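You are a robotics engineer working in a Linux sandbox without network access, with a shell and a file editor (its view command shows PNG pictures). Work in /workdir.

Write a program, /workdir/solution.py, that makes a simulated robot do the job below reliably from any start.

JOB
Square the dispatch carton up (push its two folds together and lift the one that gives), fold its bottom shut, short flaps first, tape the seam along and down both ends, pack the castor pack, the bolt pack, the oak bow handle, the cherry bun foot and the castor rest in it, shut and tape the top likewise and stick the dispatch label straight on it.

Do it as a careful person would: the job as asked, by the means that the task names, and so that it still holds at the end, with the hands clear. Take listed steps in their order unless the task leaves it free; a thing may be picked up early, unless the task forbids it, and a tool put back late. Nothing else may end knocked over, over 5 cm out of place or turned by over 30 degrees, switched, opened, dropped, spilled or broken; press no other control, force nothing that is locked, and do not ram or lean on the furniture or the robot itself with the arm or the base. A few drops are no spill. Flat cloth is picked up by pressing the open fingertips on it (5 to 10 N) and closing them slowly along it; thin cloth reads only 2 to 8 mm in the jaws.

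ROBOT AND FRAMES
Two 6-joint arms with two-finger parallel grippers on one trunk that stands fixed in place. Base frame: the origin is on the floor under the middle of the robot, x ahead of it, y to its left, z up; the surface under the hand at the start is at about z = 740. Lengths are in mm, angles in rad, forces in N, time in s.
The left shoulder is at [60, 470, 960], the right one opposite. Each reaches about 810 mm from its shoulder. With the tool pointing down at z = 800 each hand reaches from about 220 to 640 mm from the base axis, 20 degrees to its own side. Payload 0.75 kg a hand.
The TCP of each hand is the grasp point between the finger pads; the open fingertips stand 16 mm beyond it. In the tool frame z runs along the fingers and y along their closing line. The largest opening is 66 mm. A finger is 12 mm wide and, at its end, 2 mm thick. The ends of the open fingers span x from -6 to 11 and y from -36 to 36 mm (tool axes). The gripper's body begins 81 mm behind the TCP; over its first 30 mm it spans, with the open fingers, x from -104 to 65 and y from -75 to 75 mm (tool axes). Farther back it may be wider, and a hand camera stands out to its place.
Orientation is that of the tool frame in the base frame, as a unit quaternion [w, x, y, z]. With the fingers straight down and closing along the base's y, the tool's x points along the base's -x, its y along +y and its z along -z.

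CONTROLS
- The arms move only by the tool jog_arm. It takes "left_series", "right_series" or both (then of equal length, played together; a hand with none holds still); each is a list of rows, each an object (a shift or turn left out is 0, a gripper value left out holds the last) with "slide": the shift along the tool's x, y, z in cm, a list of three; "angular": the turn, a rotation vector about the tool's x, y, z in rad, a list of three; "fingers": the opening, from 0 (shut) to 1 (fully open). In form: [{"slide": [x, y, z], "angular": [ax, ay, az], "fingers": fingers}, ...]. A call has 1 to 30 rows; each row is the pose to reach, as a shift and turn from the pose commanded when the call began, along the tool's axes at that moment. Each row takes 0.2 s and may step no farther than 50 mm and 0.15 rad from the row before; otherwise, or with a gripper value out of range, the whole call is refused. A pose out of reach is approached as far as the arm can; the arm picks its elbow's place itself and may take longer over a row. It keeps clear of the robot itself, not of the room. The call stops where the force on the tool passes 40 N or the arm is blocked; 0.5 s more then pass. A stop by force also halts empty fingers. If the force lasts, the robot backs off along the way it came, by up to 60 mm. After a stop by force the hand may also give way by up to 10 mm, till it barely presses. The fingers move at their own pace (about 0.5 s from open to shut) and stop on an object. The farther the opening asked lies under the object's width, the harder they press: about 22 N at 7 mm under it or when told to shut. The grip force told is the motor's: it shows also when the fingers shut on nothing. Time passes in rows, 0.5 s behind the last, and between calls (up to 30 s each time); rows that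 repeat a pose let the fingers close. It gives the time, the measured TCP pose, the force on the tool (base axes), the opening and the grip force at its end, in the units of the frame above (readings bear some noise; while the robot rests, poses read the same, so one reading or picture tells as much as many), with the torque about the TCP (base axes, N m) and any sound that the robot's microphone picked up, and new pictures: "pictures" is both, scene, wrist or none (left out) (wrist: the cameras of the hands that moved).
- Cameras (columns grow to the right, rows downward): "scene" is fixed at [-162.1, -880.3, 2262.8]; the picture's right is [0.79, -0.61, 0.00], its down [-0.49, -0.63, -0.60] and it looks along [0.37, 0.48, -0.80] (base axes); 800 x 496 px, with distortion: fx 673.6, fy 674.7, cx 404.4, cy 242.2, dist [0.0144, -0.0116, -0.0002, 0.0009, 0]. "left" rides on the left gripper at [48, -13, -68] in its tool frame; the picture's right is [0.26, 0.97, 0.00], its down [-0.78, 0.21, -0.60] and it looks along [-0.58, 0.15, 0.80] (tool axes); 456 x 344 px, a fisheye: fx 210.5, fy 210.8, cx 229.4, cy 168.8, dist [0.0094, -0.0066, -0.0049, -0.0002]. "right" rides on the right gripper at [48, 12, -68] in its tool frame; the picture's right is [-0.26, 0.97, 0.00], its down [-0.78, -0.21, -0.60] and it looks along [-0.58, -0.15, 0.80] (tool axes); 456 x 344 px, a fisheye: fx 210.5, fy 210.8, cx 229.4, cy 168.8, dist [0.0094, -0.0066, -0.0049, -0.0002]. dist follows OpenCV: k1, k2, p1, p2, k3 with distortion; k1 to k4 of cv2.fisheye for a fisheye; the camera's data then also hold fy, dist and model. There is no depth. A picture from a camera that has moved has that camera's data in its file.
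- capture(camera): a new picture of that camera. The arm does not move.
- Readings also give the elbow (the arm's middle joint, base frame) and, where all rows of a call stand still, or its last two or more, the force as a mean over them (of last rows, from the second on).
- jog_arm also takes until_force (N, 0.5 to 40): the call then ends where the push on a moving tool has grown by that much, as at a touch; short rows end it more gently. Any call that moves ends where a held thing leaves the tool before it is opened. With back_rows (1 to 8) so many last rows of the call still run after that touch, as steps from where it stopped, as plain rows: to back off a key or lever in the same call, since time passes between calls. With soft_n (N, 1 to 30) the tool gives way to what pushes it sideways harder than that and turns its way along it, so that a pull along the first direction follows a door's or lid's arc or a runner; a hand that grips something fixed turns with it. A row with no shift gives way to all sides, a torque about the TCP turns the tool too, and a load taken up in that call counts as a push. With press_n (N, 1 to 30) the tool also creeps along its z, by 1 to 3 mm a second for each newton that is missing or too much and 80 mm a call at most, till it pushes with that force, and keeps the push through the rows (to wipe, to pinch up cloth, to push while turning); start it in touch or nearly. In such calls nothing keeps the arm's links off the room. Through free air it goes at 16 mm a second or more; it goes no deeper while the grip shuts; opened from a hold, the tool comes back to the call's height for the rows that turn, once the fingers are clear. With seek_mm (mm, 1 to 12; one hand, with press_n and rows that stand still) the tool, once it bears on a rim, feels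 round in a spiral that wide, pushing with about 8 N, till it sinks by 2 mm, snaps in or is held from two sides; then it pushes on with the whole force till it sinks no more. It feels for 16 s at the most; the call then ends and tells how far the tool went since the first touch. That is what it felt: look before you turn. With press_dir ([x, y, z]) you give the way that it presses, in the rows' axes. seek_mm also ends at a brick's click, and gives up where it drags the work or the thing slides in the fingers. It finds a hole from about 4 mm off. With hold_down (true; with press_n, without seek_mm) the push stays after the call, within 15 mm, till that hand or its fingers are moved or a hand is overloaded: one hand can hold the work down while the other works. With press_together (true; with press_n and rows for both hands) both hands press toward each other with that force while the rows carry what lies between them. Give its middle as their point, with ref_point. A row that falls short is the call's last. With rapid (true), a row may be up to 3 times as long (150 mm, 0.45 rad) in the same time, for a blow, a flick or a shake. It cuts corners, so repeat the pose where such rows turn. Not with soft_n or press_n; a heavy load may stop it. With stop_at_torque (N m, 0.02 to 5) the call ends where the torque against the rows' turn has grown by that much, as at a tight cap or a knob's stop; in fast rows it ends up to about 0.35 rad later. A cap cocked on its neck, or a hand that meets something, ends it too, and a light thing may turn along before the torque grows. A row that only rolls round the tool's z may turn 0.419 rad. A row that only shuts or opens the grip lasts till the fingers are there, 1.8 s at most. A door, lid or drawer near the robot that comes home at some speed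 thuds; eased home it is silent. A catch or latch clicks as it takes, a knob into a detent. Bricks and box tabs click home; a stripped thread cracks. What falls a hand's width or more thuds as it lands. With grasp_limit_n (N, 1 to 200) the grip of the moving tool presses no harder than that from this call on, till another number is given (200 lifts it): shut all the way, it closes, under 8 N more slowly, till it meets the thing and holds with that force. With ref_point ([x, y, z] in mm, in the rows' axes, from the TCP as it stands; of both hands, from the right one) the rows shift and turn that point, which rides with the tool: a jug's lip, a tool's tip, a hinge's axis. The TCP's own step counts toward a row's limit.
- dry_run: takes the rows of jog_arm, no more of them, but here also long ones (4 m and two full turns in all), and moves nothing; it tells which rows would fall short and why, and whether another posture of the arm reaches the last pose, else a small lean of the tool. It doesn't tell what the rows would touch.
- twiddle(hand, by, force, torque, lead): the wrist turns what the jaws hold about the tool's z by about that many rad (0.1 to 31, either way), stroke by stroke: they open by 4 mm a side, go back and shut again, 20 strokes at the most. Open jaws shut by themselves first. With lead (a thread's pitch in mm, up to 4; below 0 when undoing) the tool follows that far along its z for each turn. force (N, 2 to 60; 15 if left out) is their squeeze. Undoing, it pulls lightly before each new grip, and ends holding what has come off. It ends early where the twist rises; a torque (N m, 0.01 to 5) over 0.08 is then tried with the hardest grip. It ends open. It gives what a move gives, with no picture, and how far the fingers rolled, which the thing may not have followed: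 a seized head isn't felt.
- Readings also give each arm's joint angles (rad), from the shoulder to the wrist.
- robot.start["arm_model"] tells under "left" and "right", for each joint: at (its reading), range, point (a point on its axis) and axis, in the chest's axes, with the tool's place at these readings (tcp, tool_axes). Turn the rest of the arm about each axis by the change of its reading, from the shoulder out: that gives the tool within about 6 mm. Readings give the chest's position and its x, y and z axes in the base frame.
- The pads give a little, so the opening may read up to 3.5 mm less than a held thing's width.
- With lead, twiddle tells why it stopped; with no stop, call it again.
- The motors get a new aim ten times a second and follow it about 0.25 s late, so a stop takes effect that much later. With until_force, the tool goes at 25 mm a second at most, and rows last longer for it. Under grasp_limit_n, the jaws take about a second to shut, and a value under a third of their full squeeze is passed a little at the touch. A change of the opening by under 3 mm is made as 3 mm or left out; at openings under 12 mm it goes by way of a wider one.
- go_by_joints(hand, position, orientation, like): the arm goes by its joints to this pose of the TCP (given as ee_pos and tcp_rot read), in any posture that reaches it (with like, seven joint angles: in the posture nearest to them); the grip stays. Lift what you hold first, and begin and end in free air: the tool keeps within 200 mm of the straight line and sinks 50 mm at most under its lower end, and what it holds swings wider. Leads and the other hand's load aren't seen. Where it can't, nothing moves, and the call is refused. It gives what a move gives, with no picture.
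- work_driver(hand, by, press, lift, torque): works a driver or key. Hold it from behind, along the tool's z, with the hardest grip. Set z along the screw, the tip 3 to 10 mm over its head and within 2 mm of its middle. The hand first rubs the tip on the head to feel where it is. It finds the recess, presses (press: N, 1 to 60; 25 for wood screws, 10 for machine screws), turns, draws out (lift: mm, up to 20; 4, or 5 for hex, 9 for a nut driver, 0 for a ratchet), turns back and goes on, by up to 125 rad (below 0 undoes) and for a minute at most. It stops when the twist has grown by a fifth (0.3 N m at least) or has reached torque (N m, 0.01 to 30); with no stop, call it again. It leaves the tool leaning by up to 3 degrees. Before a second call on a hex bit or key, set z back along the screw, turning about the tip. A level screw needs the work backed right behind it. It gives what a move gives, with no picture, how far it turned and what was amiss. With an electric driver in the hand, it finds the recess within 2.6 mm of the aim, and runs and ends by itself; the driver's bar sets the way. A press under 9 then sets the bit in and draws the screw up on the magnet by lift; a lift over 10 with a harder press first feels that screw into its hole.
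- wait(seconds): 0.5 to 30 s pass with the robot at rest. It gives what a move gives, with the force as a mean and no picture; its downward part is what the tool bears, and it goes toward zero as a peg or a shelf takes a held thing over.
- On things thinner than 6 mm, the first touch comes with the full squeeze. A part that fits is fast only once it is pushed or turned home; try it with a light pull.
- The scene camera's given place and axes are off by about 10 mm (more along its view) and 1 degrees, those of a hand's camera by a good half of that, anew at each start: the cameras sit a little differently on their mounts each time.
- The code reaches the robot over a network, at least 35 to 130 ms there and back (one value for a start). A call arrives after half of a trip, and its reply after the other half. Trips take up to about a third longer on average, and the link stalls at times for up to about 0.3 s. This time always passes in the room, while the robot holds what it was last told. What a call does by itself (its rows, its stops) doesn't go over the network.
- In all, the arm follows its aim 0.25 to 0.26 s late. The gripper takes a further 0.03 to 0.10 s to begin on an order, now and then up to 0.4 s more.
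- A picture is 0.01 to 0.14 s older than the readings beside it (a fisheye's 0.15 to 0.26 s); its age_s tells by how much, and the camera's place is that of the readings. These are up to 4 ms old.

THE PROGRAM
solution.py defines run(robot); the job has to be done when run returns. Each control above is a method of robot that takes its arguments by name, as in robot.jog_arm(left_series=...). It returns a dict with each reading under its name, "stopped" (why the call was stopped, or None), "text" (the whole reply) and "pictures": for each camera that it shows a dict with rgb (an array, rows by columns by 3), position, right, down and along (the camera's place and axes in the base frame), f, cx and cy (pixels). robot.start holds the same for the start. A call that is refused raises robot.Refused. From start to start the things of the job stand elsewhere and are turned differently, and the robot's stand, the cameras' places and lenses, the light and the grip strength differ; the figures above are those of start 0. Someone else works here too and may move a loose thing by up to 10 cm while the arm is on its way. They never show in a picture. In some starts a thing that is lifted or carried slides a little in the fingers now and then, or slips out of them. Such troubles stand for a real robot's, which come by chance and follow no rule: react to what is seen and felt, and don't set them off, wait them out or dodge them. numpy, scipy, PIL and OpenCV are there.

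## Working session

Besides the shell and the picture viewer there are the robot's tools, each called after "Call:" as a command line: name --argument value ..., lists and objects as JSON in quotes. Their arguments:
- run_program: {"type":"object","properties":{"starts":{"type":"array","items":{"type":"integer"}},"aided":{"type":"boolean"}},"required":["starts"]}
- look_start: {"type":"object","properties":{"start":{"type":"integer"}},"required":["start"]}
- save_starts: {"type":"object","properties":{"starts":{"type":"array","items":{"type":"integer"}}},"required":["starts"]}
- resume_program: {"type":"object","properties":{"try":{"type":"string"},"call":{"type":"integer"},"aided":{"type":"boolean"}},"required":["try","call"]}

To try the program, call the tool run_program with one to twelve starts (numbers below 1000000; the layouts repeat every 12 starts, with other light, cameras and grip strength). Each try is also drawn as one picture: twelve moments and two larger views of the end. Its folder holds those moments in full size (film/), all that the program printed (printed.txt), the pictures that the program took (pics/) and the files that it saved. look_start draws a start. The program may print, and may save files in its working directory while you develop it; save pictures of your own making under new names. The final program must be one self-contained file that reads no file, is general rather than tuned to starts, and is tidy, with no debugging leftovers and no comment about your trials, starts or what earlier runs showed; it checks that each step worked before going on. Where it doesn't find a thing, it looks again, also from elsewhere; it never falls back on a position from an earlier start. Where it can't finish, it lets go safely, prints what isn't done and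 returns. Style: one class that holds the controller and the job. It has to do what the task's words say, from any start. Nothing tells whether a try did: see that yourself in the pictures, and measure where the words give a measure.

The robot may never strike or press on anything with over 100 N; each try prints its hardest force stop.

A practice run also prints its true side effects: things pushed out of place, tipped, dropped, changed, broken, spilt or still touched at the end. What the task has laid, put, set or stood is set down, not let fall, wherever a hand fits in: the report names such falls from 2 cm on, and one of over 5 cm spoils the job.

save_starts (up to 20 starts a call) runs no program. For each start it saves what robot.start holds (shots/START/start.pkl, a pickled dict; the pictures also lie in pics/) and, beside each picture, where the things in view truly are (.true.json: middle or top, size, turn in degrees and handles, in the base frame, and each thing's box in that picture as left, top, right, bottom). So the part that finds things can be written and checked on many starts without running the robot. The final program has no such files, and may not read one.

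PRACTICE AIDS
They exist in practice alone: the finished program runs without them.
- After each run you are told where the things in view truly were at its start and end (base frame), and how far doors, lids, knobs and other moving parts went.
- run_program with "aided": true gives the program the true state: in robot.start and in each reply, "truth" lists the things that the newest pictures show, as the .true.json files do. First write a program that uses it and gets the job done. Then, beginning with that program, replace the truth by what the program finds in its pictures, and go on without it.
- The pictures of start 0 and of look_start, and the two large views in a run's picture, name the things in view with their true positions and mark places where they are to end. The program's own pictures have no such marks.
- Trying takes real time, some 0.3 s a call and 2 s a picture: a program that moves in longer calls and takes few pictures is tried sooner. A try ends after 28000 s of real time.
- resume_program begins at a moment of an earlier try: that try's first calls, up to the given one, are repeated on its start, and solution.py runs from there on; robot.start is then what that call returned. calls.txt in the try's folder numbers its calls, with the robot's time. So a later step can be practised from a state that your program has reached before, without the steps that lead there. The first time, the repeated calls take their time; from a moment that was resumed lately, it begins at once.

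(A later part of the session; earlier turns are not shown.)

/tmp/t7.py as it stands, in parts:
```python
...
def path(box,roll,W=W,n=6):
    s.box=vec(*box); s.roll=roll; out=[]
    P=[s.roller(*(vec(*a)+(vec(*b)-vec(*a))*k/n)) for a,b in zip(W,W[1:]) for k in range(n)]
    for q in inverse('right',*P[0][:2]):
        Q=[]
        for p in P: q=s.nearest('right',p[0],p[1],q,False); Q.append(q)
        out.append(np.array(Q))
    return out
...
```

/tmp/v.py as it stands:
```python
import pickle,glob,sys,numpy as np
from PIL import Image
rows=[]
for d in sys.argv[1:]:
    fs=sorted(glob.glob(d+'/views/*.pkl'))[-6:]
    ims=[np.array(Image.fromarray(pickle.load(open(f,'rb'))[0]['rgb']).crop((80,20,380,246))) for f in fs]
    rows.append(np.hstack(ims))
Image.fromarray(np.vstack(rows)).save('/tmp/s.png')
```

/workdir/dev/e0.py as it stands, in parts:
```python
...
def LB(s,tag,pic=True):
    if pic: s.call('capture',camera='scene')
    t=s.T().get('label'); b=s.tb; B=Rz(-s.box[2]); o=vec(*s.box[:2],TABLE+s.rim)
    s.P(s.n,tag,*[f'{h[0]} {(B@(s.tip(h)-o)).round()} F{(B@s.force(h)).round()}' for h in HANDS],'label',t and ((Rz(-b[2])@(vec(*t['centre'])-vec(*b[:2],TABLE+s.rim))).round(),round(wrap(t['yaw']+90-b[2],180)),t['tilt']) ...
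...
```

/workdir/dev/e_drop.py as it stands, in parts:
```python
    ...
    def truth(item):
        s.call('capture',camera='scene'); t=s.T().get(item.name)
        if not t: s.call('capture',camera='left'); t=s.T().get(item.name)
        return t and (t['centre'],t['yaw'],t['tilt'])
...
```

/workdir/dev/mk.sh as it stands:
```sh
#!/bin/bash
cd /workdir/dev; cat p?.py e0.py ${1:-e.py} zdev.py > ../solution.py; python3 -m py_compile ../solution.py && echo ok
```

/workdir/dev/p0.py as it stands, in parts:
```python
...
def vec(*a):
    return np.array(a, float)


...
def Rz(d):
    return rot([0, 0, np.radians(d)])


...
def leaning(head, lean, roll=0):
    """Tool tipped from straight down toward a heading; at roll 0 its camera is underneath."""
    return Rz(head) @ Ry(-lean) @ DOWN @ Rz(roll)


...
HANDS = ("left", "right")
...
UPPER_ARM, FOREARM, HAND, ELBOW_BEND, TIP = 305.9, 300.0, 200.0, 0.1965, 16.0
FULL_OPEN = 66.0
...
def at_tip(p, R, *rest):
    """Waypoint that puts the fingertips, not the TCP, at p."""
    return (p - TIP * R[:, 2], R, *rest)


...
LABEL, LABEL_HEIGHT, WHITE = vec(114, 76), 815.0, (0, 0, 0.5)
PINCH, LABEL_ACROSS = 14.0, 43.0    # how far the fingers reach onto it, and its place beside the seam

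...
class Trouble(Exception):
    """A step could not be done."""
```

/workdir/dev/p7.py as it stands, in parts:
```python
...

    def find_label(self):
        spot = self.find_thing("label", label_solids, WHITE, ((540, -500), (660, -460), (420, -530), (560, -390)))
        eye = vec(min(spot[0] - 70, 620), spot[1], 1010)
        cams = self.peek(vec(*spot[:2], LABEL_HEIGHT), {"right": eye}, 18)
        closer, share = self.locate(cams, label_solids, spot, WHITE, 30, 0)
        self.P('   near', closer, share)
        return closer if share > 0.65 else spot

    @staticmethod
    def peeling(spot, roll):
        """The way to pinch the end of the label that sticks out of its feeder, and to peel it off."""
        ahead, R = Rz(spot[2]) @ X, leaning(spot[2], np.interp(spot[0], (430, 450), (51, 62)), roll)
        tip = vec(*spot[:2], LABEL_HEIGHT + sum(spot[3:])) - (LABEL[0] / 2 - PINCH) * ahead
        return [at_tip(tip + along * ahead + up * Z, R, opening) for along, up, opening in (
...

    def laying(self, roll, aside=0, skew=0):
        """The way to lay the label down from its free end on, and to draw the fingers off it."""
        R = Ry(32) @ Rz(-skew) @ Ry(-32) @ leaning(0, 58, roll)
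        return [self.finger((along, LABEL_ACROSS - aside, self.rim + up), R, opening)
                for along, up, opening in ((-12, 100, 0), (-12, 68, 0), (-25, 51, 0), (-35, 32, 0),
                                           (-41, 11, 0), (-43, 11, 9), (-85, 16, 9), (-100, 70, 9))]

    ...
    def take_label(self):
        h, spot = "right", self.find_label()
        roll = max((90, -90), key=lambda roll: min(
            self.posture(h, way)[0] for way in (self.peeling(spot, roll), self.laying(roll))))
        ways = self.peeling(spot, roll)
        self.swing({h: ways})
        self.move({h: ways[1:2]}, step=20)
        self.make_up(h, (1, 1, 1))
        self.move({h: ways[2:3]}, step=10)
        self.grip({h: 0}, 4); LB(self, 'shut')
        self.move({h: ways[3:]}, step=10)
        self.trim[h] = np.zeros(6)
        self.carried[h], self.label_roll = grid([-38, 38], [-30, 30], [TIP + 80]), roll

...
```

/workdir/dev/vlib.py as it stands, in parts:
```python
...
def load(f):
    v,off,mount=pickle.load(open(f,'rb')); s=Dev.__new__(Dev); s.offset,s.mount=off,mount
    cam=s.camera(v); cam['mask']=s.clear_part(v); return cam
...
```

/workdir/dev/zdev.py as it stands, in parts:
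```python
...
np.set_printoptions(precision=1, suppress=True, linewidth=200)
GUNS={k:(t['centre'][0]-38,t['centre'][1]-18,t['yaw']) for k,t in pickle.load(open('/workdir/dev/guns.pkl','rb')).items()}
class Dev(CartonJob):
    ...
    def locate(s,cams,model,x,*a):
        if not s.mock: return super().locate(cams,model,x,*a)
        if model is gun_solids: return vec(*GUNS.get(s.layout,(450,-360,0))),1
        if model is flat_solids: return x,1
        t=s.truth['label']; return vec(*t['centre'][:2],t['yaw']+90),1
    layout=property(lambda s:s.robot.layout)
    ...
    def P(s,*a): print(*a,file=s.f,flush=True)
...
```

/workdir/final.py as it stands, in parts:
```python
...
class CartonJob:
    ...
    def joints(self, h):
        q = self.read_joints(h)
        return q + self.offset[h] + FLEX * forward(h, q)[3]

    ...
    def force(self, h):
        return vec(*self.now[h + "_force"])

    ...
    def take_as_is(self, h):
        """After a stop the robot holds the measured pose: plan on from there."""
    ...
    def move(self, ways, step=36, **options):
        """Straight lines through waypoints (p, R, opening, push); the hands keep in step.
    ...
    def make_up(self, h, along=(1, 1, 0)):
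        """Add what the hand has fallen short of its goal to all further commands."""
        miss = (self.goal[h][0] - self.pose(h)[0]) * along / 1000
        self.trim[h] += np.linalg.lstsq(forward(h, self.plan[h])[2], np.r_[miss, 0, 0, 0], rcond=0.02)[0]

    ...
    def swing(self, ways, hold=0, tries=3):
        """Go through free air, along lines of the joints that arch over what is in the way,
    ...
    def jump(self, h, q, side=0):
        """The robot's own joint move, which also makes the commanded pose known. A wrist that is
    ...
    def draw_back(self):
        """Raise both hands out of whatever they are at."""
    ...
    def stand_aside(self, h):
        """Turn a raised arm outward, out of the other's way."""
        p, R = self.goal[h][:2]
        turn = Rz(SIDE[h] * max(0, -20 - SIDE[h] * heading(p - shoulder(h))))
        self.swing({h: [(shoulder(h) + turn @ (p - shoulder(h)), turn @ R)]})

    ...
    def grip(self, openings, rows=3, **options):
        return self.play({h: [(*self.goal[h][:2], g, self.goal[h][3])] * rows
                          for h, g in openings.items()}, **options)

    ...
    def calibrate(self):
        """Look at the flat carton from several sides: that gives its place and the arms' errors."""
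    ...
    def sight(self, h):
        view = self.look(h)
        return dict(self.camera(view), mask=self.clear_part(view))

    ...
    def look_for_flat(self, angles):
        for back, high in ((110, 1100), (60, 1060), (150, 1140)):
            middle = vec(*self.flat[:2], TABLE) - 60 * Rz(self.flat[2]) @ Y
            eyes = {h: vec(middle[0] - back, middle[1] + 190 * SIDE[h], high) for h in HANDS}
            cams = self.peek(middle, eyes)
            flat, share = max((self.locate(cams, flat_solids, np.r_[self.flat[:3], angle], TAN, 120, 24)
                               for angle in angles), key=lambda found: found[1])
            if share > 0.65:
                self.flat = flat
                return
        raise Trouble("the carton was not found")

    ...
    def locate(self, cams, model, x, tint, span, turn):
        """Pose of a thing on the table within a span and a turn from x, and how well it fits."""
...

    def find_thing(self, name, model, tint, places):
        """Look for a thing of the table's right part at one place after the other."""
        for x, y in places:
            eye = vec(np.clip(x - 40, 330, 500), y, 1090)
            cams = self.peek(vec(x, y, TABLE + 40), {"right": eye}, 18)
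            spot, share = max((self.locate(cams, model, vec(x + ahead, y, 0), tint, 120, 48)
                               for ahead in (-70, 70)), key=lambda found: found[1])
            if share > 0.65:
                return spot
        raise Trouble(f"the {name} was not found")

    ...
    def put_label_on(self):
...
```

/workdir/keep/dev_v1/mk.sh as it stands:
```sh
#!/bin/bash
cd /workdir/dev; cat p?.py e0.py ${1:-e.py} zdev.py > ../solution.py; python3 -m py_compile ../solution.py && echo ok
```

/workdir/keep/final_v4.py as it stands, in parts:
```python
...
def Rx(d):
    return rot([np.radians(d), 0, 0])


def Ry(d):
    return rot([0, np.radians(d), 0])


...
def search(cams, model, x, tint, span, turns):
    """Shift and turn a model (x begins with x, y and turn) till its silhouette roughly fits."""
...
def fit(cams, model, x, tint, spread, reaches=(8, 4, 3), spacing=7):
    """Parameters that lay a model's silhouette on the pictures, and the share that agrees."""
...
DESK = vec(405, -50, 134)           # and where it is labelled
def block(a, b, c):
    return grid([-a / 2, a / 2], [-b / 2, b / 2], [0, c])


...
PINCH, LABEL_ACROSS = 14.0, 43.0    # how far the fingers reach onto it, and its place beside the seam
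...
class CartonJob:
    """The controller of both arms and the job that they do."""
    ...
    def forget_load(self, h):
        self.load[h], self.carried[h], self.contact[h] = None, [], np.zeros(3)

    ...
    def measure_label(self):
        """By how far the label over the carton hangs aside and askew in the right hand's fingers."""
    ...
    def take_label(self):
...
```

View /tmp/s.png

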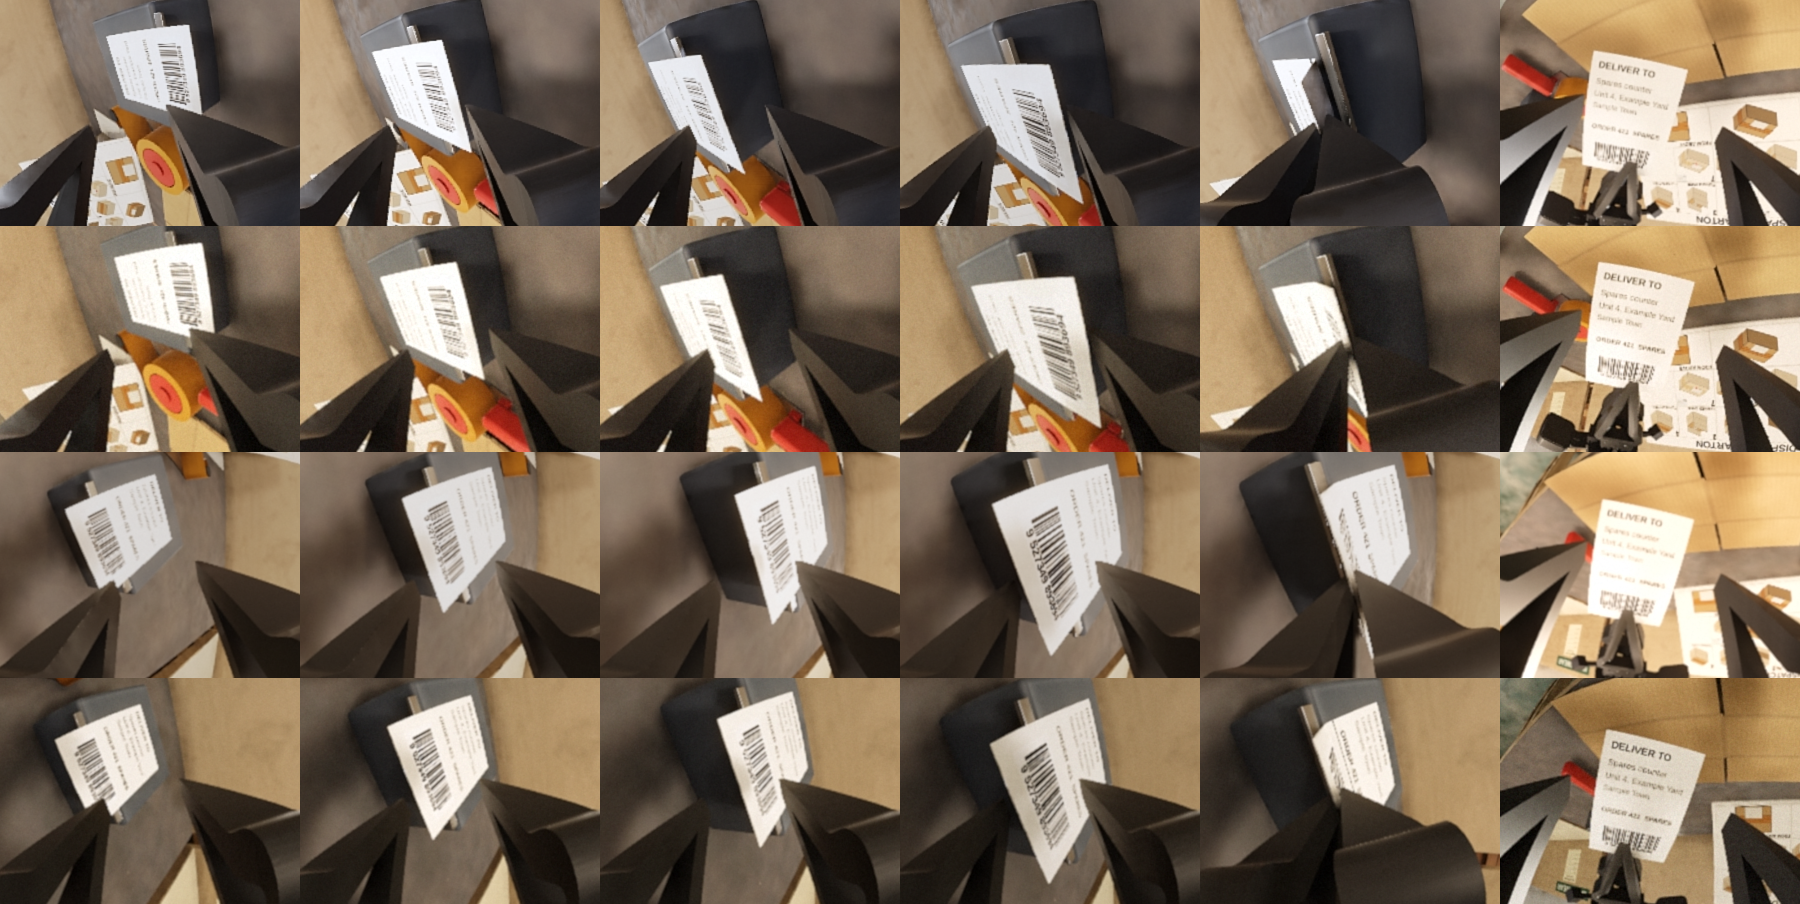

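```bash
cd /workdir; python3 - <<'E'
import sys; sys.path.insert(0,'/workdir/dev'); from ed import *
cut('p7',"    def find_label(self):","    def laying(",'''    def find_label(self):
        return self.find_thing("label", label_solids, WHITE, ((540, -500), (660, -460), (420, -530), (560, -390)), 0.85)

    @staticmethod
    def peeling(spot, roll):
        """The way to pinch the end of the label that sticks out of its feeder, and to peel it off. The
        lower finger first lifts that end to its own slope; else the pinch would squeeze it out."""
        ahead, R = Rz(spot[2]) @ X, leaning(spot[2], np.interp(spot[0], (430, 450), (51, 62)), roll)
        edge = vec(*spot[:2], LABEL_HEIGHT + sum(spot[3:])) - LABEL[0] / 2 * ahead
        return [at_tip(edge + along * ahead + up * Z, R, opening) for along, up, opening in (
            (-18, 70, 36), (-11, 10, 36), (23, 1, 36), (20, 12, 36), (24, 22, 0), (64, 85, 0), (64, 150, 0))]

''')
cut('p7',"        ways = self.peeling(spot, roll)\n        self.swing","        self.carried[h], self.label_roll",'''        self.swing({h: self.peeling(spot, roll)}, hold=1)
        for k in (1, 2):
            spot, share = self.locate([self.sight(h)], label_solids, np.r_[spot, 0][:4], WHITE, 30, 0)
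            self.P('   near', spot, share)
            if share < 0.7:
                raise Trouble("the label is not where it was")
            ways = self.peeling(spot, roll)
            self.move({h: ways[k:2 * k]}, step=20 / k, hold=1)
        self.grip({h: 0}, 4); LB(self, 'shut')
        self.move({h: ways[4:]}, step=10)
''')
sub('p5',"    def find_thing(self, name, model, tint, places):","    def find_thing(self, name, model, tint, places, least=0.65):")
sub('p5',"""            if share > 0.65:
                return spot
        raise Trouble(f"the {name} was not found")""","""            if share > least:
                return spot
        raise Trouble(f"the {name} was not found")""")
sub('p0',"PINCH, LABEL_ACROSS = 14.0","PINCH, LABEL_ACROSS = 16.0")
sub('zdev',"t=s.truth['label']; return vec(*t['centre'][:2],t['yaw']+90),1","t=s.truth['label']; return vec(*t['centre'][:2],t['yaw']+90,0)[:len(x)],1")
E
sed -n 1,60p dev/p7.py
```

```text
    # ------------------------------------------------------------ the label

    def find_label(self):
        return self.find_thing("label", label_solids, WHITE, ((540, -500), (660, -460), (420, -530), (560, -390)), 0.85)

    @staticmethod
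    def peeling(spot, roll):
        """The way to pinch the end of the label that sticks out of its feeder, and to peel it off. The
        lower finger first lifts that end to its own slope; else the pinch would squeeze it out."""
        ahead, R = Rz(spot[2]) @ X, leaning(spot[2], np.interp(spot[0], (430, 450), (51, 62)), roll)
        edge = vec(*spot[:2], LABEL_HEIGHT + sum(spot[3:])) - LABEL[0] / 2 * ahead
        return [at_tip(edge + along * ahead + up * Z, R, opening) for along, up, opening in (
            (-18, 70, 36), (-11, 10, 36), (23, 1, 36), (20, 12, 36), (24, 22, 0), (64, 85, 0), (64, 150, 0))]

    def laying(self, roll, aside=0, skew=0):
        """The way to lay the label down from its free end on, and to draw the fingers off it."""
        R = Ry(32) @ Rz(-skew) @ Ry(-32) @ leaning(0, 58, roll)
        return [self.finger((along, LABEL_ACROSS - aside, self.rim + up), R, opening)
                for along, up, opening in ((-12, 100, 0), (-12, 68, 0), (-25, 51, 0), (-35, 32, 0),
                                           (-41, 11, 0), (-43, 11, 9), (-85, 16, 9), (-100, 70, 9))]

    def measure_label(self):
        """By how far the label over the carton hangs aside and askew in the right hand's fingers."""
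        def model(x):
            return [block(*LABEL, 0.5) @ (S @ Ry(43) @ Rz(x[2])).T + vec(*x[:2], middle[2])]

        S, cams = Rz(self.box[2]), [self.sight("left")]
        middle = self.tip("right") + S @ vec(30, 0, -27)
        x = search(cams, model, np.r_[middle[:2], 0], WHITE, 24, range(-24, 25, 4))
        x, share = fit(cams, model, x, WHITE, vec(10, 10, 10), (12, 6, 3), 4)
        self.P('   hangs', S[:2, :2].T @ (x[:2] - middle[:2]), '%.1f q%.2f' % (x[2], share))
        if share < 0.3:
            self.forget_load("right")
            raise Trouble("the label is not in the fingers")
        return (x[:2] - middle[:2]) @ S[:2, 1] - (LABEL[0] / 2 - PINCH) * sind(x[2]), x[2]

    def take_label(self):
        h, spot = "right", self.find_label()
        roll = max((90, -90), key=lambda roll: min(
            self.posture(h, way)[0] for way in (self.peeling(spot, roll), self.laying(roll))))
        self.swing({h: self.peeling(spot, roll)}, hold=1)
        for k in (1, 2):
            spot, share = self.locate([self.sight(h)], label_solids, np.r_[spot, 0][:4], WHITE, 30, 0)
            self.P('   near', spot, share)
            if share < 0.7:
                raise Trouble("the label is not where it was")
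            ways = self.peeling(spot, roll)
            self.move({h: ways[k:2 * k]}, step=20 / k, hold=1)
        self.grip({h: 0}, 4); LB(self, 'shut')
        self.move({h: ways[4:]}, step=10)
        self.carried[h], self.label_roll = grid([-38, 38], [-30, 30], [TIP + 80]), roll

    def dab(self, along, up=0, push=0, opening=0):
        return self.finger((along, LABEL_ACROSS, self.rim + 5 + up), leaning(180, 36), opening, (0, 0, -push))

    def dabs(self, spots, opening):
        return [self.dab(along, *way, opening) for along in spots for way in ((12, 0), (0, 0), (0, 8), (0, 0), (12, 0))]

    def lay_label(self):
```

```bash
cd /workdir && python3 - <<'E'
import sys; sys.path.insert(0,'/workdir/dev'); from ed import *
sub('p7',"(560, -390)), 0.85)","(560, -390)), 0.8)")
sub('p7',"np.r_[spot, 0][:4], WHITE, 30, 0)","np.r_[spot, 0][:4], WHITE, 45, 0)")
cut('p7',"    def measure_label(self):","    def take_label(",'''    def measure_label(self):
        """By how far the label over the carton hangs aside and askew in the right hand's fingers.
        It droops, unless it is cocked in them."""
        def attitude(x):
            return Ry(x[3]) @ Rz(x[2]) @ Rx(x[4])

        def model(x):
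            return [(block(*LABEL, 0.5) + middle) @ (S @ attitude(x)).T + vec(*x[:2], tip[2])]

        S, tip, middle = Rz(self.box[2]), self.tip("right"), (LABEL[0] / 2 - PINCH) * X
        cams, x, best = [self.sight("left")], None, 0.4
        for droop, twist, loose in ((43, 0, 0.1), (25, 0, 10), *((d, t, 10) for d in (10, -5) for t in (-20, 0, 20))):
            seen = search(cams, model, vec(*tip[:2], 0, droop, twist), WHITE, 24, range(-24, 25, 4))
            seen, share = fit(cams, model, seen, WHITE, vec(10, 10, 10, loose, loose), (12, 6, 3), 4)
            self.P('   hangs', S[:2, :2].T @ (seen[:2] - tip[:2]), seen[2:], 'q%.2f' % share)
            if share > best:
                x, best = seen, share
            if best > 0.58:
                break
        if x is None:
            self.forget_load("right")
            raise Trouble("the label is not in the fingers")
        return (x[:2] - tip[:2]) @ S[:2, 1], x[2]

''')
E
sh dev/mk.sh e_x.py; cat > /tmp/t.py <<'E'
import sys; sys.path.insert(0,'/workdir/dev')
from vlib import *
import json
s=Dev.__new__(Dev); s.P=lambda *a:print(*a); s.box=DESK.copy(); s.load={}; s.carried={}; s.contact={}
ims=[]
def test(cam,tip):
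    s.sight=lambda h:cam; s.tip=lambda h:tip
    t=time.time()
    try: print('->',CartonJob.measure_label(s),'%.1f s'%(time.time()-t))
    except Trouble as e: print(e)
for d in ['113_start112','113_start100','113_start107','113_start110']:
    f=sorted(glob.glob(f'/workdir/runs/{d}/views/*.pkl'))[-1]; cam=load(f)
    now,st=pickle.load(open(sorted(glob.glob(f'/workdir/runs/{d}/snaps/*.pkl'),key=lambda f:int(f.split('/')[-1][:-4]))[-1],'rb'))
    o=Dev.__new__(Dev); o.__dict__.update(st); o.now=now; o.robot=None
    print(d); test(cam,o.tip('right'))
    if d.endswith('112'):
        print('cocked'); cam=dict(cam,rgb=np.array(Image.open('/workdir/runs/112_start112/a_left.png').convert('RGB'))); test(cam,o.tip('right'))
E
python3 /tmp/t.py; cp keep/final_v4.py /tmp/v4.py
```

```text
ok
113_start112
   hangs [-0.5  9.3] [ 1.  38.4 -0. ] q0.75
-> (np.float64(9.252540281765366), np.float64(0.9785747483655886)) 0.1 s
cocked
   hangs [39.7 18. ] [ 6.6 43.   0. ] q0.22
   hangs [31.8 13.8] [ 7.8 25.9 19.5] q0.42
   hangs [-14.7   6.5] [ 8.6 13.1 20.4] q0.48
   hangs [ 9.3 11.8] [ 9.4  1.2 18.3] q0.65
-> (np.float64(11.83448770848006), np.float64(9.41546444601117)) 0.2 s
113_start100
   hangs [10.5  5.6] [ 2.2 43.  -0. ] q0.71
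-> (np.float64(5.557674746044453), np.float64(2.237991627353982)) 0.0 s
113_start107
   hangs [1.4 4.3] [ 0.7 40.7  0. ] q0.85
-> (np.float64(4.267205596173604), np.float64(0.7182401438017534)) 0.1 s
113_start110
   hangs [-1.7 -1.9] [-0.2 39.6  0. ] q0.80
-> (np.float64(-1.918396075166243), np.float64(-0.24145196894782234)) 0.0 s
```

```bash
cd /workdir && ls runs/113_start112/snaps | sort -n | tail -1; echo /workdir/runs/113_start112/snaps/41.pkl >> dev/resume.txt; for i in 1 2 3 4 5; do echo /workdir/runs/113_start112/snaps/41.pkl >> dev/resume.txt; done; cat > dev/e_x.py <<'E'
def exp(s):
    s.roll=0; s.bends=np.full((2,2),90.); s.box=vec(412,-44,134); s.former=None; s.rack=0.; s.trim={h:np.zeros(6) for h in HANDS}
    for h in HANDS:
        s.take_as_is(h); s.jump(h,s.joints(h))
    s.draw_back()
    s.P(s.put_label_on())
    LB(s,'end')
E
sh dev/mk.sh e_x.py
```

```text
41.pkl
ok
```

Call:
resume_program --try "111_start112" --call 380 --aided true

```text
start 112: the program ran to its end; ended at 818 s after 30 calls; force stops 0; side effects: none; picture: runs/114_start112/film.png
truly, at the start (base frame, mm): dispatch carton middle [408.0, 36.0, 742.0], turned -96.0 degrees; castor pack middle [517.0, 269.0, 757.0], turned 110.0 degrees; dispatch carton inside top [363.0, 40.0, 828.0], turned -96.0 degrees; bolt pack middle [626.0, 336.0, 755.0], turned -111.0 degrees; oak bow handle middle [408.0, 375.0, 755.0], turned 41.0 degrees; cherry bun foot middle [358.0, 230.0, 759.0], turned 155.0 degrees; castor rest middle [265.0, 303.0, 749.0], turned -136.0 degrees; dispatch label middle [411.0, -520.0, 815.0], turned -85.0 degrees; dispatch carton back bottom flap middle [297.0, -123.0, 752.0], turned to 0.0 degrees (shut 90.0, open 0.0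); dispatch carton front bottom flap middle [314.0, 46.0, 742.0], turned to 0.0 degrees (shut 90.0, open 0.0); dispatch carton left bottom flap middle [322.0, 80.0, 749.0], turned to 0.0 degrees (shut 90.0, open 0.0); dispatch carton back wall middle [390.0, -133.0, 752.0], turned to 178.0 degrees (shut 90.0, open 0.0); dispatch carton left wall middle [411.0, 71.0, 749.0], turned to 2.0 degrees (shut 90.0, open 0.0); dispatch carton left top flap middle [501.0, 61.0, 749.0], turned to 0.0 degrees (shut 90.0, open 0.0); dispatch carton back top flap middle [483.0, -143.0, 752.0], turned to 0.0 degrees (shut 90.0, open 0.0); dispatch carton front top flap middle [501.0, 26.0, 742.0], turned to 0.0 degrees (shut 90.0, open 0.0)
truly, at the end (base frame, mm): dispatch carton middle [480.0, 5.0, 792.0], turned -46.0 degrees; dispatch label middle [390.0, -100.0, 845.0], turned 40.0 degrees; dispatch carton back top flap middle [385.0, -85.0, 843.0], turned to 90.2 degrees (shut 90.0, open 0.0); dispatch carton front top flap middle [448.0, -25.0, 843.0], turned to 90.2 degrees (shut 90.0, open 0.0); dispatch carton left top flap middle [362.0, 2.0, 839.0], turned to 89.9 degrees (shut 90.0, open 0.0); dispatch carton right top flap middle [471.0, -112.0, 839.0], turned to 89.9 degrees (shut 90.0, open 0.0); dispatch carton back wall middle [354.0, -115.0, 792.0], turned to 90.1 degrees (shut 90.0, open 0.0); dispatch carton left wall middle [333.0, 33.0, 792.0], turned to 89.9 degrees (shut 90.0, open 0.0); dispatch carton right wall middle [501.0, -144.0, 792.0], turned to 89.9 degrees (shut 90.0, open 0.0); red tape gun middle [423.0, -349.0, 769.0], turned -3.0 degrees; leaflet middle [737.0, -101.0, 873.0], turned -89.0 degrees; label feeder middle [436.0, -518.0, 777.0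], turned -85.0 degrees
truly, parts that move: dispatch carton back bottom flap turns from 90 (shut) to 0 (open) degrees: 0 at the start, 0 to 0 on the way, 0 at the end; dispatch carton front bottom flap turns from 90 (shut) to 0 (open) degrees: 0 at the start, 0 to 0 on the way, 0 at the end; dispatch carton left bottom flap turns from 90 (shut) to 0 (open) degrees: 0 at the start, 0 to 0 on the way, 0 at the end; dispatch carton back wall turns from 90 (shut) to 0 (open) degrees: 178 at the start, 90.1 to 178 on the way, 90.1 at the end; dispatch carton left wall turns from 90 (shut) to 0 (open) degrees: 2 at the start, 2 to 89.9 on the way, 89.9 at the end; dispatch carton left top flap turns from 90 (shut) to 0 (open) degrees: 0 at the start, 0 to 90 on the way, 89.9 at the end; dispatch carton back top flap turns from 90 (shut) to 0 (open) degrees: 0 at the start, 0 to 90.2 on the way, 90.2 at the end; dispatch carton front top flap turns from 90 (shut) to 0 (open) degrees: 0 at the start, 0 to 90.3 on the way, 90.2 at the end
```

```bash
cd /workdir && cut -c1-170 runs/114_start112/log.txt | grep -v '>>'; cat > dev/e_x.py <<'E'
def exp(s):
    s.flat = np.r_[s.calibrate(), 2]
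    s.box=DESK.copy()
    s.stand_aside('left')
    s.roll=0; s.bends=np.full((2,2),90.)
    s.take_label()
    dab=s.dab
    s.swing({"right": s.laying(s.label_roll), "left": [dab(100, 105, 0, FULL_OPEN), dab(30), dab(-45)]}, hold=1)
    s.make_up("right", (1, 1, 1))
    s.P(s.measure_label(),s.truth['label']['centre'])
def LB(s,tag,pic=True):
    h='right'; s.sight(h); s.P(s.n,tag,s.tip(h)-s.goal[h][0]-TIP*s.goal[h][1][:,2],'F',s.force(h),s.now['right_finger_force'],s.truth['label']['centre'])
E
sh dev/mk.sh e_x.py; dev/mall
```

```text
resumed 41 708.2
   fit 48 [408.2 -49.9 133.9  -0.8] q0.74 err [-8.3 -7.9 -0.1]
50 over l [103.  43. 100.] F[-3.  1.  0.] r [-12.  43. 100.] F[ 0. -1.  1.] label (array([ 30.,  64., 103.]), 6, 22)
   hangs [46.4 19. ] [ 7.7 43.   0. ] q0.25
   hangs [43.5 13.4] [ 7.8 41.8 24.2] q0.38
   hangs [27.1  6.2] [ 12.3   2.1 -35.7] q0.14
   hangs [5.6 9.9] [10.2  1.1 20.5] q0.62
53 lay l [103.  43. 100.] F[-3.  1. -1.] r [-41.  32.  11.] F[0. 2. 1.] label (array([ 2., 45., 15.]), -3, 16)
56 pressed l [ 6. 42.  9.] F[10. -2. 17.] r [-45.  31.   8.] F[-1.  1. -2.] label (array([-3., 43., 14.]), -3, 22)
59 off l [ 2. 40.  5.] F[-2.  0. 11.] r [-100.   34.   68.] F[ 1. -1. -1.] label (array([-13.,  49.,  10.]), -3, 15)
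64 wiped l [61. 42. 92.] F[ 0.  0. -2.] r [-103.   33.   72.] F[-1. -1. -2.] label (array([-14.,  51.,   1.]), -4, 0)
   fit 68 [409.1 -63.2 133.5  -0.8] q0.76 err [-7.9 -8.2 -0.5] [-0.1 -0.8 -0. ] [ 0.6 -0.   0.1]
   label [  -9.9   49.1 -844. ] -3.089299195888117 1.0
3.089299195888117
71 end l [ 30.  13. 119.] F[ 7. -0. -2.] r [-55. 112. 109.] F[-1. -3. -0.] label (array([-14.,  51.,   1.]), -4, 0)
real 76 s, sim 818 s
ok
0 real 0 s, sim 26 s
1 real 0 s, sim 21 s
2 real 0 s, sim 28 s
3 real 0 s, sim 24 s
4 real 0 s, sim 22 s
5 real 0 s, sim 24 s
6 real 0 s, sim 24 s
7 real 0 s, sim 22 s
8 real 0 s, sim 26 s
9 real 0 s, sim 22 s
10 real 0 s, sim 24 s
11 real 0 s, sim 21 s
```

Call:
run_program --starts '[100,88,107,110]' --aided true

```text
start 100: the program ran to its end; ended at 54 s after 36 calls; force stops 0; side effects: spares label is still touched; picture: runs/115_start100/film.png
truly, at the start (base frame, mm): dispatch carton middle [408.0, 36.0, 742.0], turned -96.0 degrees; castor pack middle [517.0, 269.0, 757.0], turned 110.0 degrees; dispatch carton inside top [363.0, 40.0, 828.0], turned -96.0 degrees; bolt pack middle [626.0, 336.0, 755.0], turned -111.0 degrees; oak bow handle middle [408.0, 375.0, 755.0], turned 41.0 degrees; cherry bun foot middle [358.0, 230.0, 759.0], turned 155.0 degrees; castor rest middle [265.0, 303.0, 749.0], turned -136.0 degrees; dispatch label middle [411.0, -520.0, 815.0], turned -85.0 degrees; dispatch carton back bottom flap middle [297.0, -123.0, 752.0], turned to 0.0 degrees (shut 90.0, open 0.0); dispatch carton front bottom flap middle [314.0, 46.0, 742.0], turned to 0.0 degrees (shut 90.0, open 0.0); dispatch carton left bottom flap middle [322.0, 80.0, 749.0], turned to 0.0 degrees (shut 90.0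, open 0.0); dispatch carton back wall middle [390.0, -133.0, 752.0], turned to 178.0 degrees (shut 90.0, open 0.0); dispatch carton left wall middle [411.0, 71.0, 749.0], turned to 2.0 degrees (shut 90.0, open 0.0); dispatch carton back top flap middle [483.0, -143.0, 752.0], turned to 0.0 degrees (shut 90.0, open 0.0); dispatch carton front top flap middle [501.0, 26.0, 742.0], turned to 0.0 degrees (shut 90.0, open 0.0); dispatch carton left top flap middle [501.0, 61.0, 749.0], turned to 0.0 degrees (shut 90.0, open 0.0)
truly, at the end (base frame, mm): dispatch carton middle [408.0, 36.0, 742.0], turned -96.0 degrees; castor pack middle [517.0, 269.0, 757.0], turned 110.0 degrees; dispatch carton inside top [363.0, 40.0, 828.0], turned -96.0 degrees; bolt pack middle [626.0, 336.0, 755.0], turned -111.0 degrees; oak bow handle middle [408.0, 375.0, 755.0], turned 41.0 degrees; cherry bun foot middle [358.0, 230.0, 759.0], turned 155.0 degrees; castor rest middle [265.0, 303.0, 749.0], turned -136.0 degrees; dispatch label middle [370.0, -63.0, 917.0], turned 44.0 degrees; dispatch carton back wall middle [390.0, -133.0, 752.0], turned to 178.0 degrees (shut 90.0, open 0.0); dispatch carton back top flap middle [483.0, -143.0, 752.0], turned to 0.0 degrees (shut 90.0, open 0.0); dispatch carton back bottom flap middle [297.0, -123.0, 752.0], turned to 0.0 degrees (shut 90.0, open 0.0); dispatch carton front bottom flap middle [314.0, 46.0, 742.0], turned to 0.0 degrees (shut 90.0, open 0.0); dispatch carton left bottom flap middle [322.0, 80.0, 749.0], turned to 0.0 degrees (shut 90.0, open 0.0); dispatch carton left wall middle [411.0, 71.0, 749.0], turned to 2.0 degrees (shut 90.0, open 0.0); dispatch carton front top flap middle [501.0, 26.0, 742.0], turned to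 0.0 degrees (shut 90.0, open 0.0); dispatch carton left top flap middle [501.0, 61.0, 749.0], turned to 0.0 degrees (shut 90.0, open 0.0)
truly, parts that move: dispatch carton back bottom flap turns from 90 (shut) to 0 (open) degrees: 0 at the start, 0 to 0 on the way, 0 at the end; dispatch carton front bottom flap turns from 90 (shut) to 0 (open) degrees: 0 at the start, 0 to 0 on the way, 0 at the end; dispatch carton left bottom flap turns from 90 (shut) to 0 (open) degrees: 0 at the start, 0 to 0 on the way, 0 at the end; dispatch carton back wall turns from 90 (shut) to 0 (open) degrees: 178 at the start, 178 to 178 on the way, 178 at the end; dispatch carton left wall turns from 90 (shut) to 0 (open) degrees: 2 at the start, 2 to 2 on the way, 2 at the end; dispatch carton back top flap turns from 90 (shut) to 0 (open) degrees: 0 at the start, 0 to 0 on the way, 0 at the end; dispatch carton front top flap turns from 90 (shut) to 0 (open) degrees: 0 at the start, 0 to 0 on the way, 0 at the end; dispatch carton left top flap turns from 90 (shut) to 0 (open) degrees: 0 at the start, 0 to 0 on the way, 0 at the end

start 88: the program ran to its end; ended at 55 s after 36 calls; force stops 0; side effects: spares label is still touched; picture: runs/115_start88/film.png
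truly, at the start (base frame, mm): dispatch carton middle [408.0, 36.0, 742.0], turned -96.0 degrees; castor pack middle [517.0, 269.0, 757.0], turned 110.0 degrees; dispatch carton inside top [363.0, 40.0, 828.0], turned -96.0 degrees; bolt pack middle [626.0, 336.0, 755.0], turned -111.0 degrees; oak bow handle middle [408.0, 375.0, 755.0], turned 41.0 degrees; cherry bun foot middle [358.0, 230.0, 759.0], turned 155.0 degrees; castor rest middle [265.0, 303.0, 749.0], turned -136.0 degrees; dispatch label middle [411.0, -520.0, 815.0], turned -85.0 degrees; dispatch carton back bottom flap middle [297.0, -123.0, 752.0], turned to 0.0 degrees (shut 90.0, open 0.0); dispatch carton left wall middle [411.0, 71.0, 749.0], turned to 2.0 degrees (shut 90.0, open 0.0); dispatch carton front bottom flap middle [314.0, 46.0, 742.0], turned to 0.0 degrees (shut 90.0, open 0.0); dispatch carton back wall middle [390.0, -133.0, 752.0], turned to 178.0 degrees (shut 90.0, open 0.0); dispatch carton left top flap middle [501.0, 61.0, 749.0], turned to 0.0 degrees (shut 90.0, open 0.0); dispatch carton left bottom flap middle [322.0, 80.0, 749.0], turned to 0.0 degrees (shut 90.0, open 0.0); dispatch carton front top flap middle [501.0, 26.0, 742.0], turned to 0.0 degrees (shut 90.0, open 0.0); dispatch carton back top flap middle [483.0, -143.0, 752.0], turned to 0.0 degrees (shut 90.0, open 0.0)
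truly, at the end (base frame, mm): dispatch carton middle [408.0, 36.0, 742.0], turned -96.0 degrees; castor pack middle [517.0, 269.0, 757.0], turned 110.0 degrees; dispatch carton inside top [363.0, 40.0, 828.0], turned -96.0 degrees; bolt pack middle [626.0, 336.0, 755.0], turned -111.0 degrees; oak bow handle middle [408.0, 375.0, 755.0], turned 41.0 degrees; cherry bun foot middle [358.0, 230.0, 759.0], turned 155.0 degrees; castor rest middle [265.0, 303.0, 749.0], turned -136.0 degrees; dispatch label middle [364.0, -60.0, 914.0], turned 45.0 degrees; dispatch carton back wall middle [390.0, -133.0, 752.0], turned to 178.0 degrees (shut 90.0, open 0.0); dispatch carton back bottom flap middle [297.0, -123.0, 752.0], turned to 0.0 degrees (shut 90.0, open 0.0); dispatch carton back top flap middle [483.0, -143.0, 752.0], turned to 0.0 degrees (shut 90.0, open 0.0); dispatch carton front bottom flap middle [314.0, 46.0, 742.0], turned to 0.0 degrees (shut 90.0, open 0.0); dispatch carton left bottom flap middle [322.0, 80.0, 749.0], turned to 0.0 degrees (shut 90.0, open 0.0); dispatch carton left wall middle [411.0, 71.0, 749.0], turned to 2.0 degrees (shut 90.0, open 0.0); dispatch carton front top flap middle [501.0, 26.0, 742.0], turned to 0.0 degrees (shut 90.0, open 0.0); dispatch carton left top flap middle [501.0, 61.0, 749.0], turned to 0.0 degrees (shut 90.0, open 0.0)
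truly, parts that move: dispatch carton back bottom flap turns from 90 (shut) to 0 (open) degrees: 0 at the start, 0 to 0 on the way, 0 at the end; dispatch carton left wall turns from 90 (shut) to 0 (open) degrees: 2 at the start, 2 to 2 on the way, 2 at the end; dispatch carton front bottom flap turns from 90 (shut) to 0 (open) degrees: 0 at the start, 0 to 0 on the way, 0 at the end; dispatch carton back wall turns from 90 (shut) to 0 (open) degrees: 178 at the start, 178 to 178 on the way, 178 at the end; dispatch carton left top flap turns from 90 (shut) to 0 (open) degrees: 0 at the start, 0 to 0 on the way, 0 at the end; dispatch carton left bottom flap turns from 90 (shut) to 0 (open) degrees: 0 at the start, 0 to 0 on the way, 0 at the end; dispatch carton front top flap turns from 90 (shut) to 0 (open) degrees: 0 at the start, 0 to 0 on the way, 0 at the end; dispatch carton back top flap turns from 90 (shut) to 0 (open) degrees: 0 at the start, 0 to 0 on the way, 0 at the end

start 107: the program ran to its end; ended at 56 s after 36 calls; force stops 0; side effects: spares label is still touched; picture: runs/115_start107/film.png
truly, at the start (base frame, mm): dispatch carton middle [474.0, 9.0, 742.0], turned -102.0 degrees; castor pack middle [684.0, 342.0, 757.0], turned -152.0 degrees; dispatch carton inside top [430.0, 19.0, 828.0], turned -102.0 degrees; bolt pack middle [466.0, 283.0, 755.0], turned -44.0 degrees; oak bow handle middle [673.0, 146.0, 755.0], turned -48.0 degrees; cherry bun foot middle [538.0, 418.0, 759.0], turned 165.0 degrees; castor rest middle [366.0, 281.0, 749.0], turned -48.0 degrees; dispatch label middle [444.0, -547.0, 815.0], turned -63.0 degrees; dispatch carton back bottom flap middle [347.0, -138.0, 752.0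], turned to 0.0 degrees (shut 90.0, open 0.0); dispatch carton back wall middle [439.0, -157.0, 752.0], turned to 178.0 degrees (shut 90.0, open 0.0); dispatch carton front bottom flap middle [382.0, 29.0, 742.0], turned to 0.0 degrees (shut 90.0, open 0.0); dispatch carton left bottom flap middle [393.0, 62.0, 749.0], turned to 0.0 degrees (shut 90.0, open 0.0); dispatch carton back top flap middle [531.0, -176.0, 752.0], turned to 0.0 degrees (shut 90.0, open 0.0); dispatch carton left wall middle [481.0, 44.0, 749.0], turned to 2.0 degrees (shut 90.0, open 0.0); dispatch carton front top flap middle [566.0, -10.0, 742.0], turned to 0.0 degrees (shut 90.0, open 0.0); dispatch carton left top flap middle [569.0, 25.0, 749.0], turned to 0.0 degrees (shut 90.0, open 0.0)
truly, at the end (base frame, mm): dispatch carton middle [474.0, 9.0, 742.0], turned -102.0 degrees; castor pack middle [684.0, 342.0, 757.0], turned -152.0 degrees; dispatch carton inside top [430.0, 19.0, 828.0], turned -102.0 degrees; bolt pack middle [466.0, 283.0, 755.0], turned -44.0 degrees; oak bow handle middle [673.0, 146.0, 755.0], turned -48.0 degrees; cherry bun foot middle [538.0, 418.0, 759.0], turned 165.0 degrees; castor rest middle [366.0, 281.0, 749.0], turned -48.0 degrees; dispatch label middle [370.0, -66.0, 916.0], turned 44.0 degrees; dispatch carton back bottom flap middle [347.0, -138.0, 752.0], turned to 0.0 degrees (shut 90.0, open 0.0); dispatch carton back wall middle [439.0, -157.0, 752.0], turned to 178.0 degrees (shut 90.0, open 0.0); dispatch carton front bottom flap middle [382.0, 29.0, 742.0], turned to 0.0 degrees (shut 90.0, open 0.0); dispatch carton left bottom flap middle [393.0, 62.0, 749.0], turned to 0.0 degrees (shut 90.0, open 0.0); dispatch carton back top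 flap middle [531.0, -176.0, 752.0], turned to 0.0 degrees (shut 90.0, open 0.0); dispatch carton left wall middle [481.0, 44.0, 749.0], turned to 2.0 degrees (shut 90.0, open 0.0); dispatch carton front top flap middle [566.0, -10.0, 742.0], turned to 0.0 degrees (shut 90.0, open 0.0); dispatch carton left top flap middle [569.0, 25.0, 749.0], turned to 0.0 degrees (shut 90.0, open 0.0)
truly, parts that move: dispatch carton back bottom flap turns from 90 (shut) to 0 (open) degrees: 0 at the start, 0 to 0 on the way, 0 at the end; dispatch carton back wall turns from 90 (shut) to 0 (open) degrees: 178 at the start, 178 to 178 on the way, 178 at the end; dispatch carton front bottom flap turns from 90 (shut) to 0 (open) degrees: 0 at the start, 0 to 0 on the way, 0 at the end; dispatch carton left bottom flap turns from 90 (shut) to 0 (open) degrees: 0 at the start, 0 to 0 on the way, 0 at the end; dispatch carton back top flap turns from 90 (shut) to 0 (open) degrees: 0 at the start, 0 to 0 on the way, 0 at the end; dispatch carton left wall turns from 90 (shut) to 0 (open) degrees: 2 at the start, 2 to 2 on the way, 2 at the end; dispatch carton front top flap turns from 90 (shut) to 0 (open) degrees: 0 at the start, 0 to 0 on the way, 0 at the end; dispatch carton left top flap turns from 90 (shut) to 0 (open) degrees: 0 at the start, 0 to 0 on the way, 0 at the end

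start 110: the program ran to its end; ended at 57 s after 37 calls; force stops 0; side effects: spares label is still touched; picture: runs/115_start110/film.png
truly, at the start (base frame, mm): dispatch carton middle [503.0, 18.0, 742.0], turned -106.0 degrees; castor pack middle [547.0, 270.0, 757.0], turned 11.0 degrees; dispatch carton inside top [460.0, 31.0, 828.0], turned -106.0 degrees; bolt pack middle [555.0, 387.0, 755.0], turned 56.0 degrees; oak bow handle middle [427.0, 295.0, 755.0], turned -97.0 degrees; cherry bun foot middle [360.0, 216.0, 759.0], turned -51.0 degrees; castor rest middle [354.0, 338.0, 749.0], turned 138.0 degrees; dispatch label middle [678.0, -512.0, 815.0], turned -82.0 degrees; dispatch carton back bottom flap middle [365.0, -118.0, 752.0], turned to 0.0 degrees (shut 90.0, open 0.0); dispatch carton front bottom flap middle [413.0, 45.0, 742.0], turned to 0.0 degrees (shut 90.0, open 0.0); dispatch carton left bottom flap middle [426.0, 77.0, 749.0], turned to 0.0 degrees (shut 90.0, open 0.0); dispatch carton back wall middle [455.0, -145.0, 752.0], turned to 178.0 degrees (shut 90.0, open 0.0); dispatch carton left wall middle [513.0, 52.0, 749.0], turned to 2.0 degrees (shut 90.0, open 0.0); dispatch carton back top flap middle [545.0, -171.0, 752.0], turned to 0.0 degrees (shut 90.0, open 0.0); dispatch carton front top flap middle [593.0, -8.0, 742.0], turned to 0.0 degrees (shut 90.0, open 0.0); dispatch carton left top flap middle [599.0, 27.0, 749.0], turned to 0.0 degrees (shut 90.0, open 0.0)
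truly, at the end (base frame, mm): dispatch carton middle [503.0, 18.0, 742.0], turned -106.0 degrees; castor pack middle [547.0, 270.0, 757.0], turned 11.0 degrees; dispatch carton inside top [460.0, 31.0, 828.0], turned -106.0 degrees; bolt pack middle [555.0, 387.0, 755.0], turned 56.0 degrees; oak bow handle middle [427.0, 295.0, 755.0], turned -97.0 degrees; cherry bun foot middle [360.0, 216.0, 759.0], turned -51.0 degrees; castor rest middle [354.0, 338.0, 749.0], turned 138.0 degrees; dispatch label middle [366.0, -69.0, 920.0], turned 44.0 degrees; dispatch carton back bottom flap middle [365.0, -118.0, 752.0], turned to 0.0 degrees (shut 90.0, open 0.0); dispatch carton back wall middle [455.0, -145.0, 752.0], turned to 178.0 degrees (shut 90.0, open 0.0); dispatch carton front bottom flap middle [413.0, 45.0, 742.0], turned to 0.0 degrees (shut 90.0, open 0.0); dispatch carton back top flap middle [545.0, -171.0, 752.0], turned to 0.0 degrees (shut 90.0, open 0.0); dispatch carton left bottom flap middle [426.0, 77.0, 749.0], turned to 0.0 degrees (shut 90.0, open 0.0); dispatch carton left wall middle [513.0, 52.0, 749.0], turned to 2.0 degrees (shut 90.0, open 0.0); dispatch carton front top flap middle [593.0, -8.0, 742.0], turned to 0.0 degrees (shut 90.0, open 0.0); dispatch carton left top flap middle [599.0, 27.0, 749.0], turned to 0.0 degrees (shut 90.0, open 0.0)
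truly, parts that move: dispatch carton back bottom flap turns from 90 (shut) to 0 (open) degrees: 0 at the start, 0 to 0 on the way, 0 at the end; dispatch carton front bottom flap turns from 90 (shut) to 0 (open) degrees: 0 at the start, 0 to 0 on the way, 0 at the end; dispatch carton left bottom flap turns from 90 (shut) to 0 (open) degrees: 0 at the start, 0 to 0 on the way, 0 at the end; dispatch carton back wall turns from 90 (shut) to 0 (open) degrees: 178 at the start, 178 to 178 on the way, 178 at the end; dispatch carton left wall turns from 90 (shut) to 0 (open) degrees: 2 at the start, 2 to 2 on the way, 2 at the end; dispatch carton back top flap turns from 90 (shut) to 0 (open) degrees: 0 at the start, 0 to 0 on the way, 0 at the end; dispatch carton front top flap turns from 90 (shut) to 0 (open) degrees: 0 at the start, 0 to 0 on the way, 0 at the end; dispatch carton left top flap turns from 90 (shut) to 0 (open) degrees: 0 at the start, 0 to 0 on the way, 0 at the end
```

```bash
cd /workdir && cp keep/final_v4.py solution.py; for k in 100 88 107 110; do echo == $k; grep -v '^cal\|>>\|real' runs/115_start$k/log.txt | cut -c1-150; done; sed -i 's/\[-6:\]/[-4:]/' /tmp/v.py; python3 /tmp/v.py runs/115_start{100,88,107,110}
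```

```text
== 100
   find label [ 404.7 -524.3    5.2] 1.0
   near [ 399.8 -521.6    5.4   -5.6] 1.0
   near [ 401.1 -520.3    5.5   -4.8] 1.0
33 shut [0.8 0.9 1.4] F [1.8 1.9 2.9] 20.1 [414.0, -520.0, 827.0]
   hangs [-2.1 -0.2] [ 0.2 38.1 -0. ] q0.77
(np.float64(-0.1966378517762153), np.float64(0.23998023584976516)) [370.0, -63.0, 917.0]
== 88
   find label [ 405.5 -524.7    5.4] 1.0
   near [ 400.8 -522.7    5.3   -4.9] 0.9710144927536232
   near [ 401.9 -521.8    5.3   -4.7] 1.0
33 shut [-2.2  0.9  3.4] F [-5.7  1.3  9.7] 32.9 [414.0, -520.0, 826.0]
   hangs [ 4.8 -0.2] [ 1. 43. -0.] q0.69
(np.float64(-0.1506734886173441), np.float64(0.9705846803147363)) [364.0, -60.0, 914.0]
== 107
   find label [ 441.8 -544.2   27.9] 0.9516129032258065
   near [ 437.5 -539.9   28.4   -2.4] 1.0
   near [ 438.3 -540.    28.3   -1.3] 1.0
33 shut [-1.2  1.9  0.6] F [ 2.7 -0.1 -0.3] 30.9 [446.0, -546.0, 826.0]
   hangs [ 0.3 -3.1] [ 0.2 39.9  0. ] q0.84
(np.float64(-3.0820937422734076), np.float64(0.1802714453445489)) [370.0, -66.0, 916.0]
== 110
   find label [ 677.3 -505.5    8.6] 1.0
   near [ 674.1 -504.3    8.3    4.1] 1.0
   near [ 675.7 -503.9    8.3    4.2] 1.0
33 shut [-0.9 -0.1 -1.8] F [5.5 0.5 1. ] 24.0 [680.0, -512.0, 824.0]
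   hangs [-0.5 -0.7] [ 0.4 40.4 -0. ] q0.81
(np.float64(-0.6794285455112598), np.float64(0.390330841234411)) [366.0, -69.0, 920.0]
```

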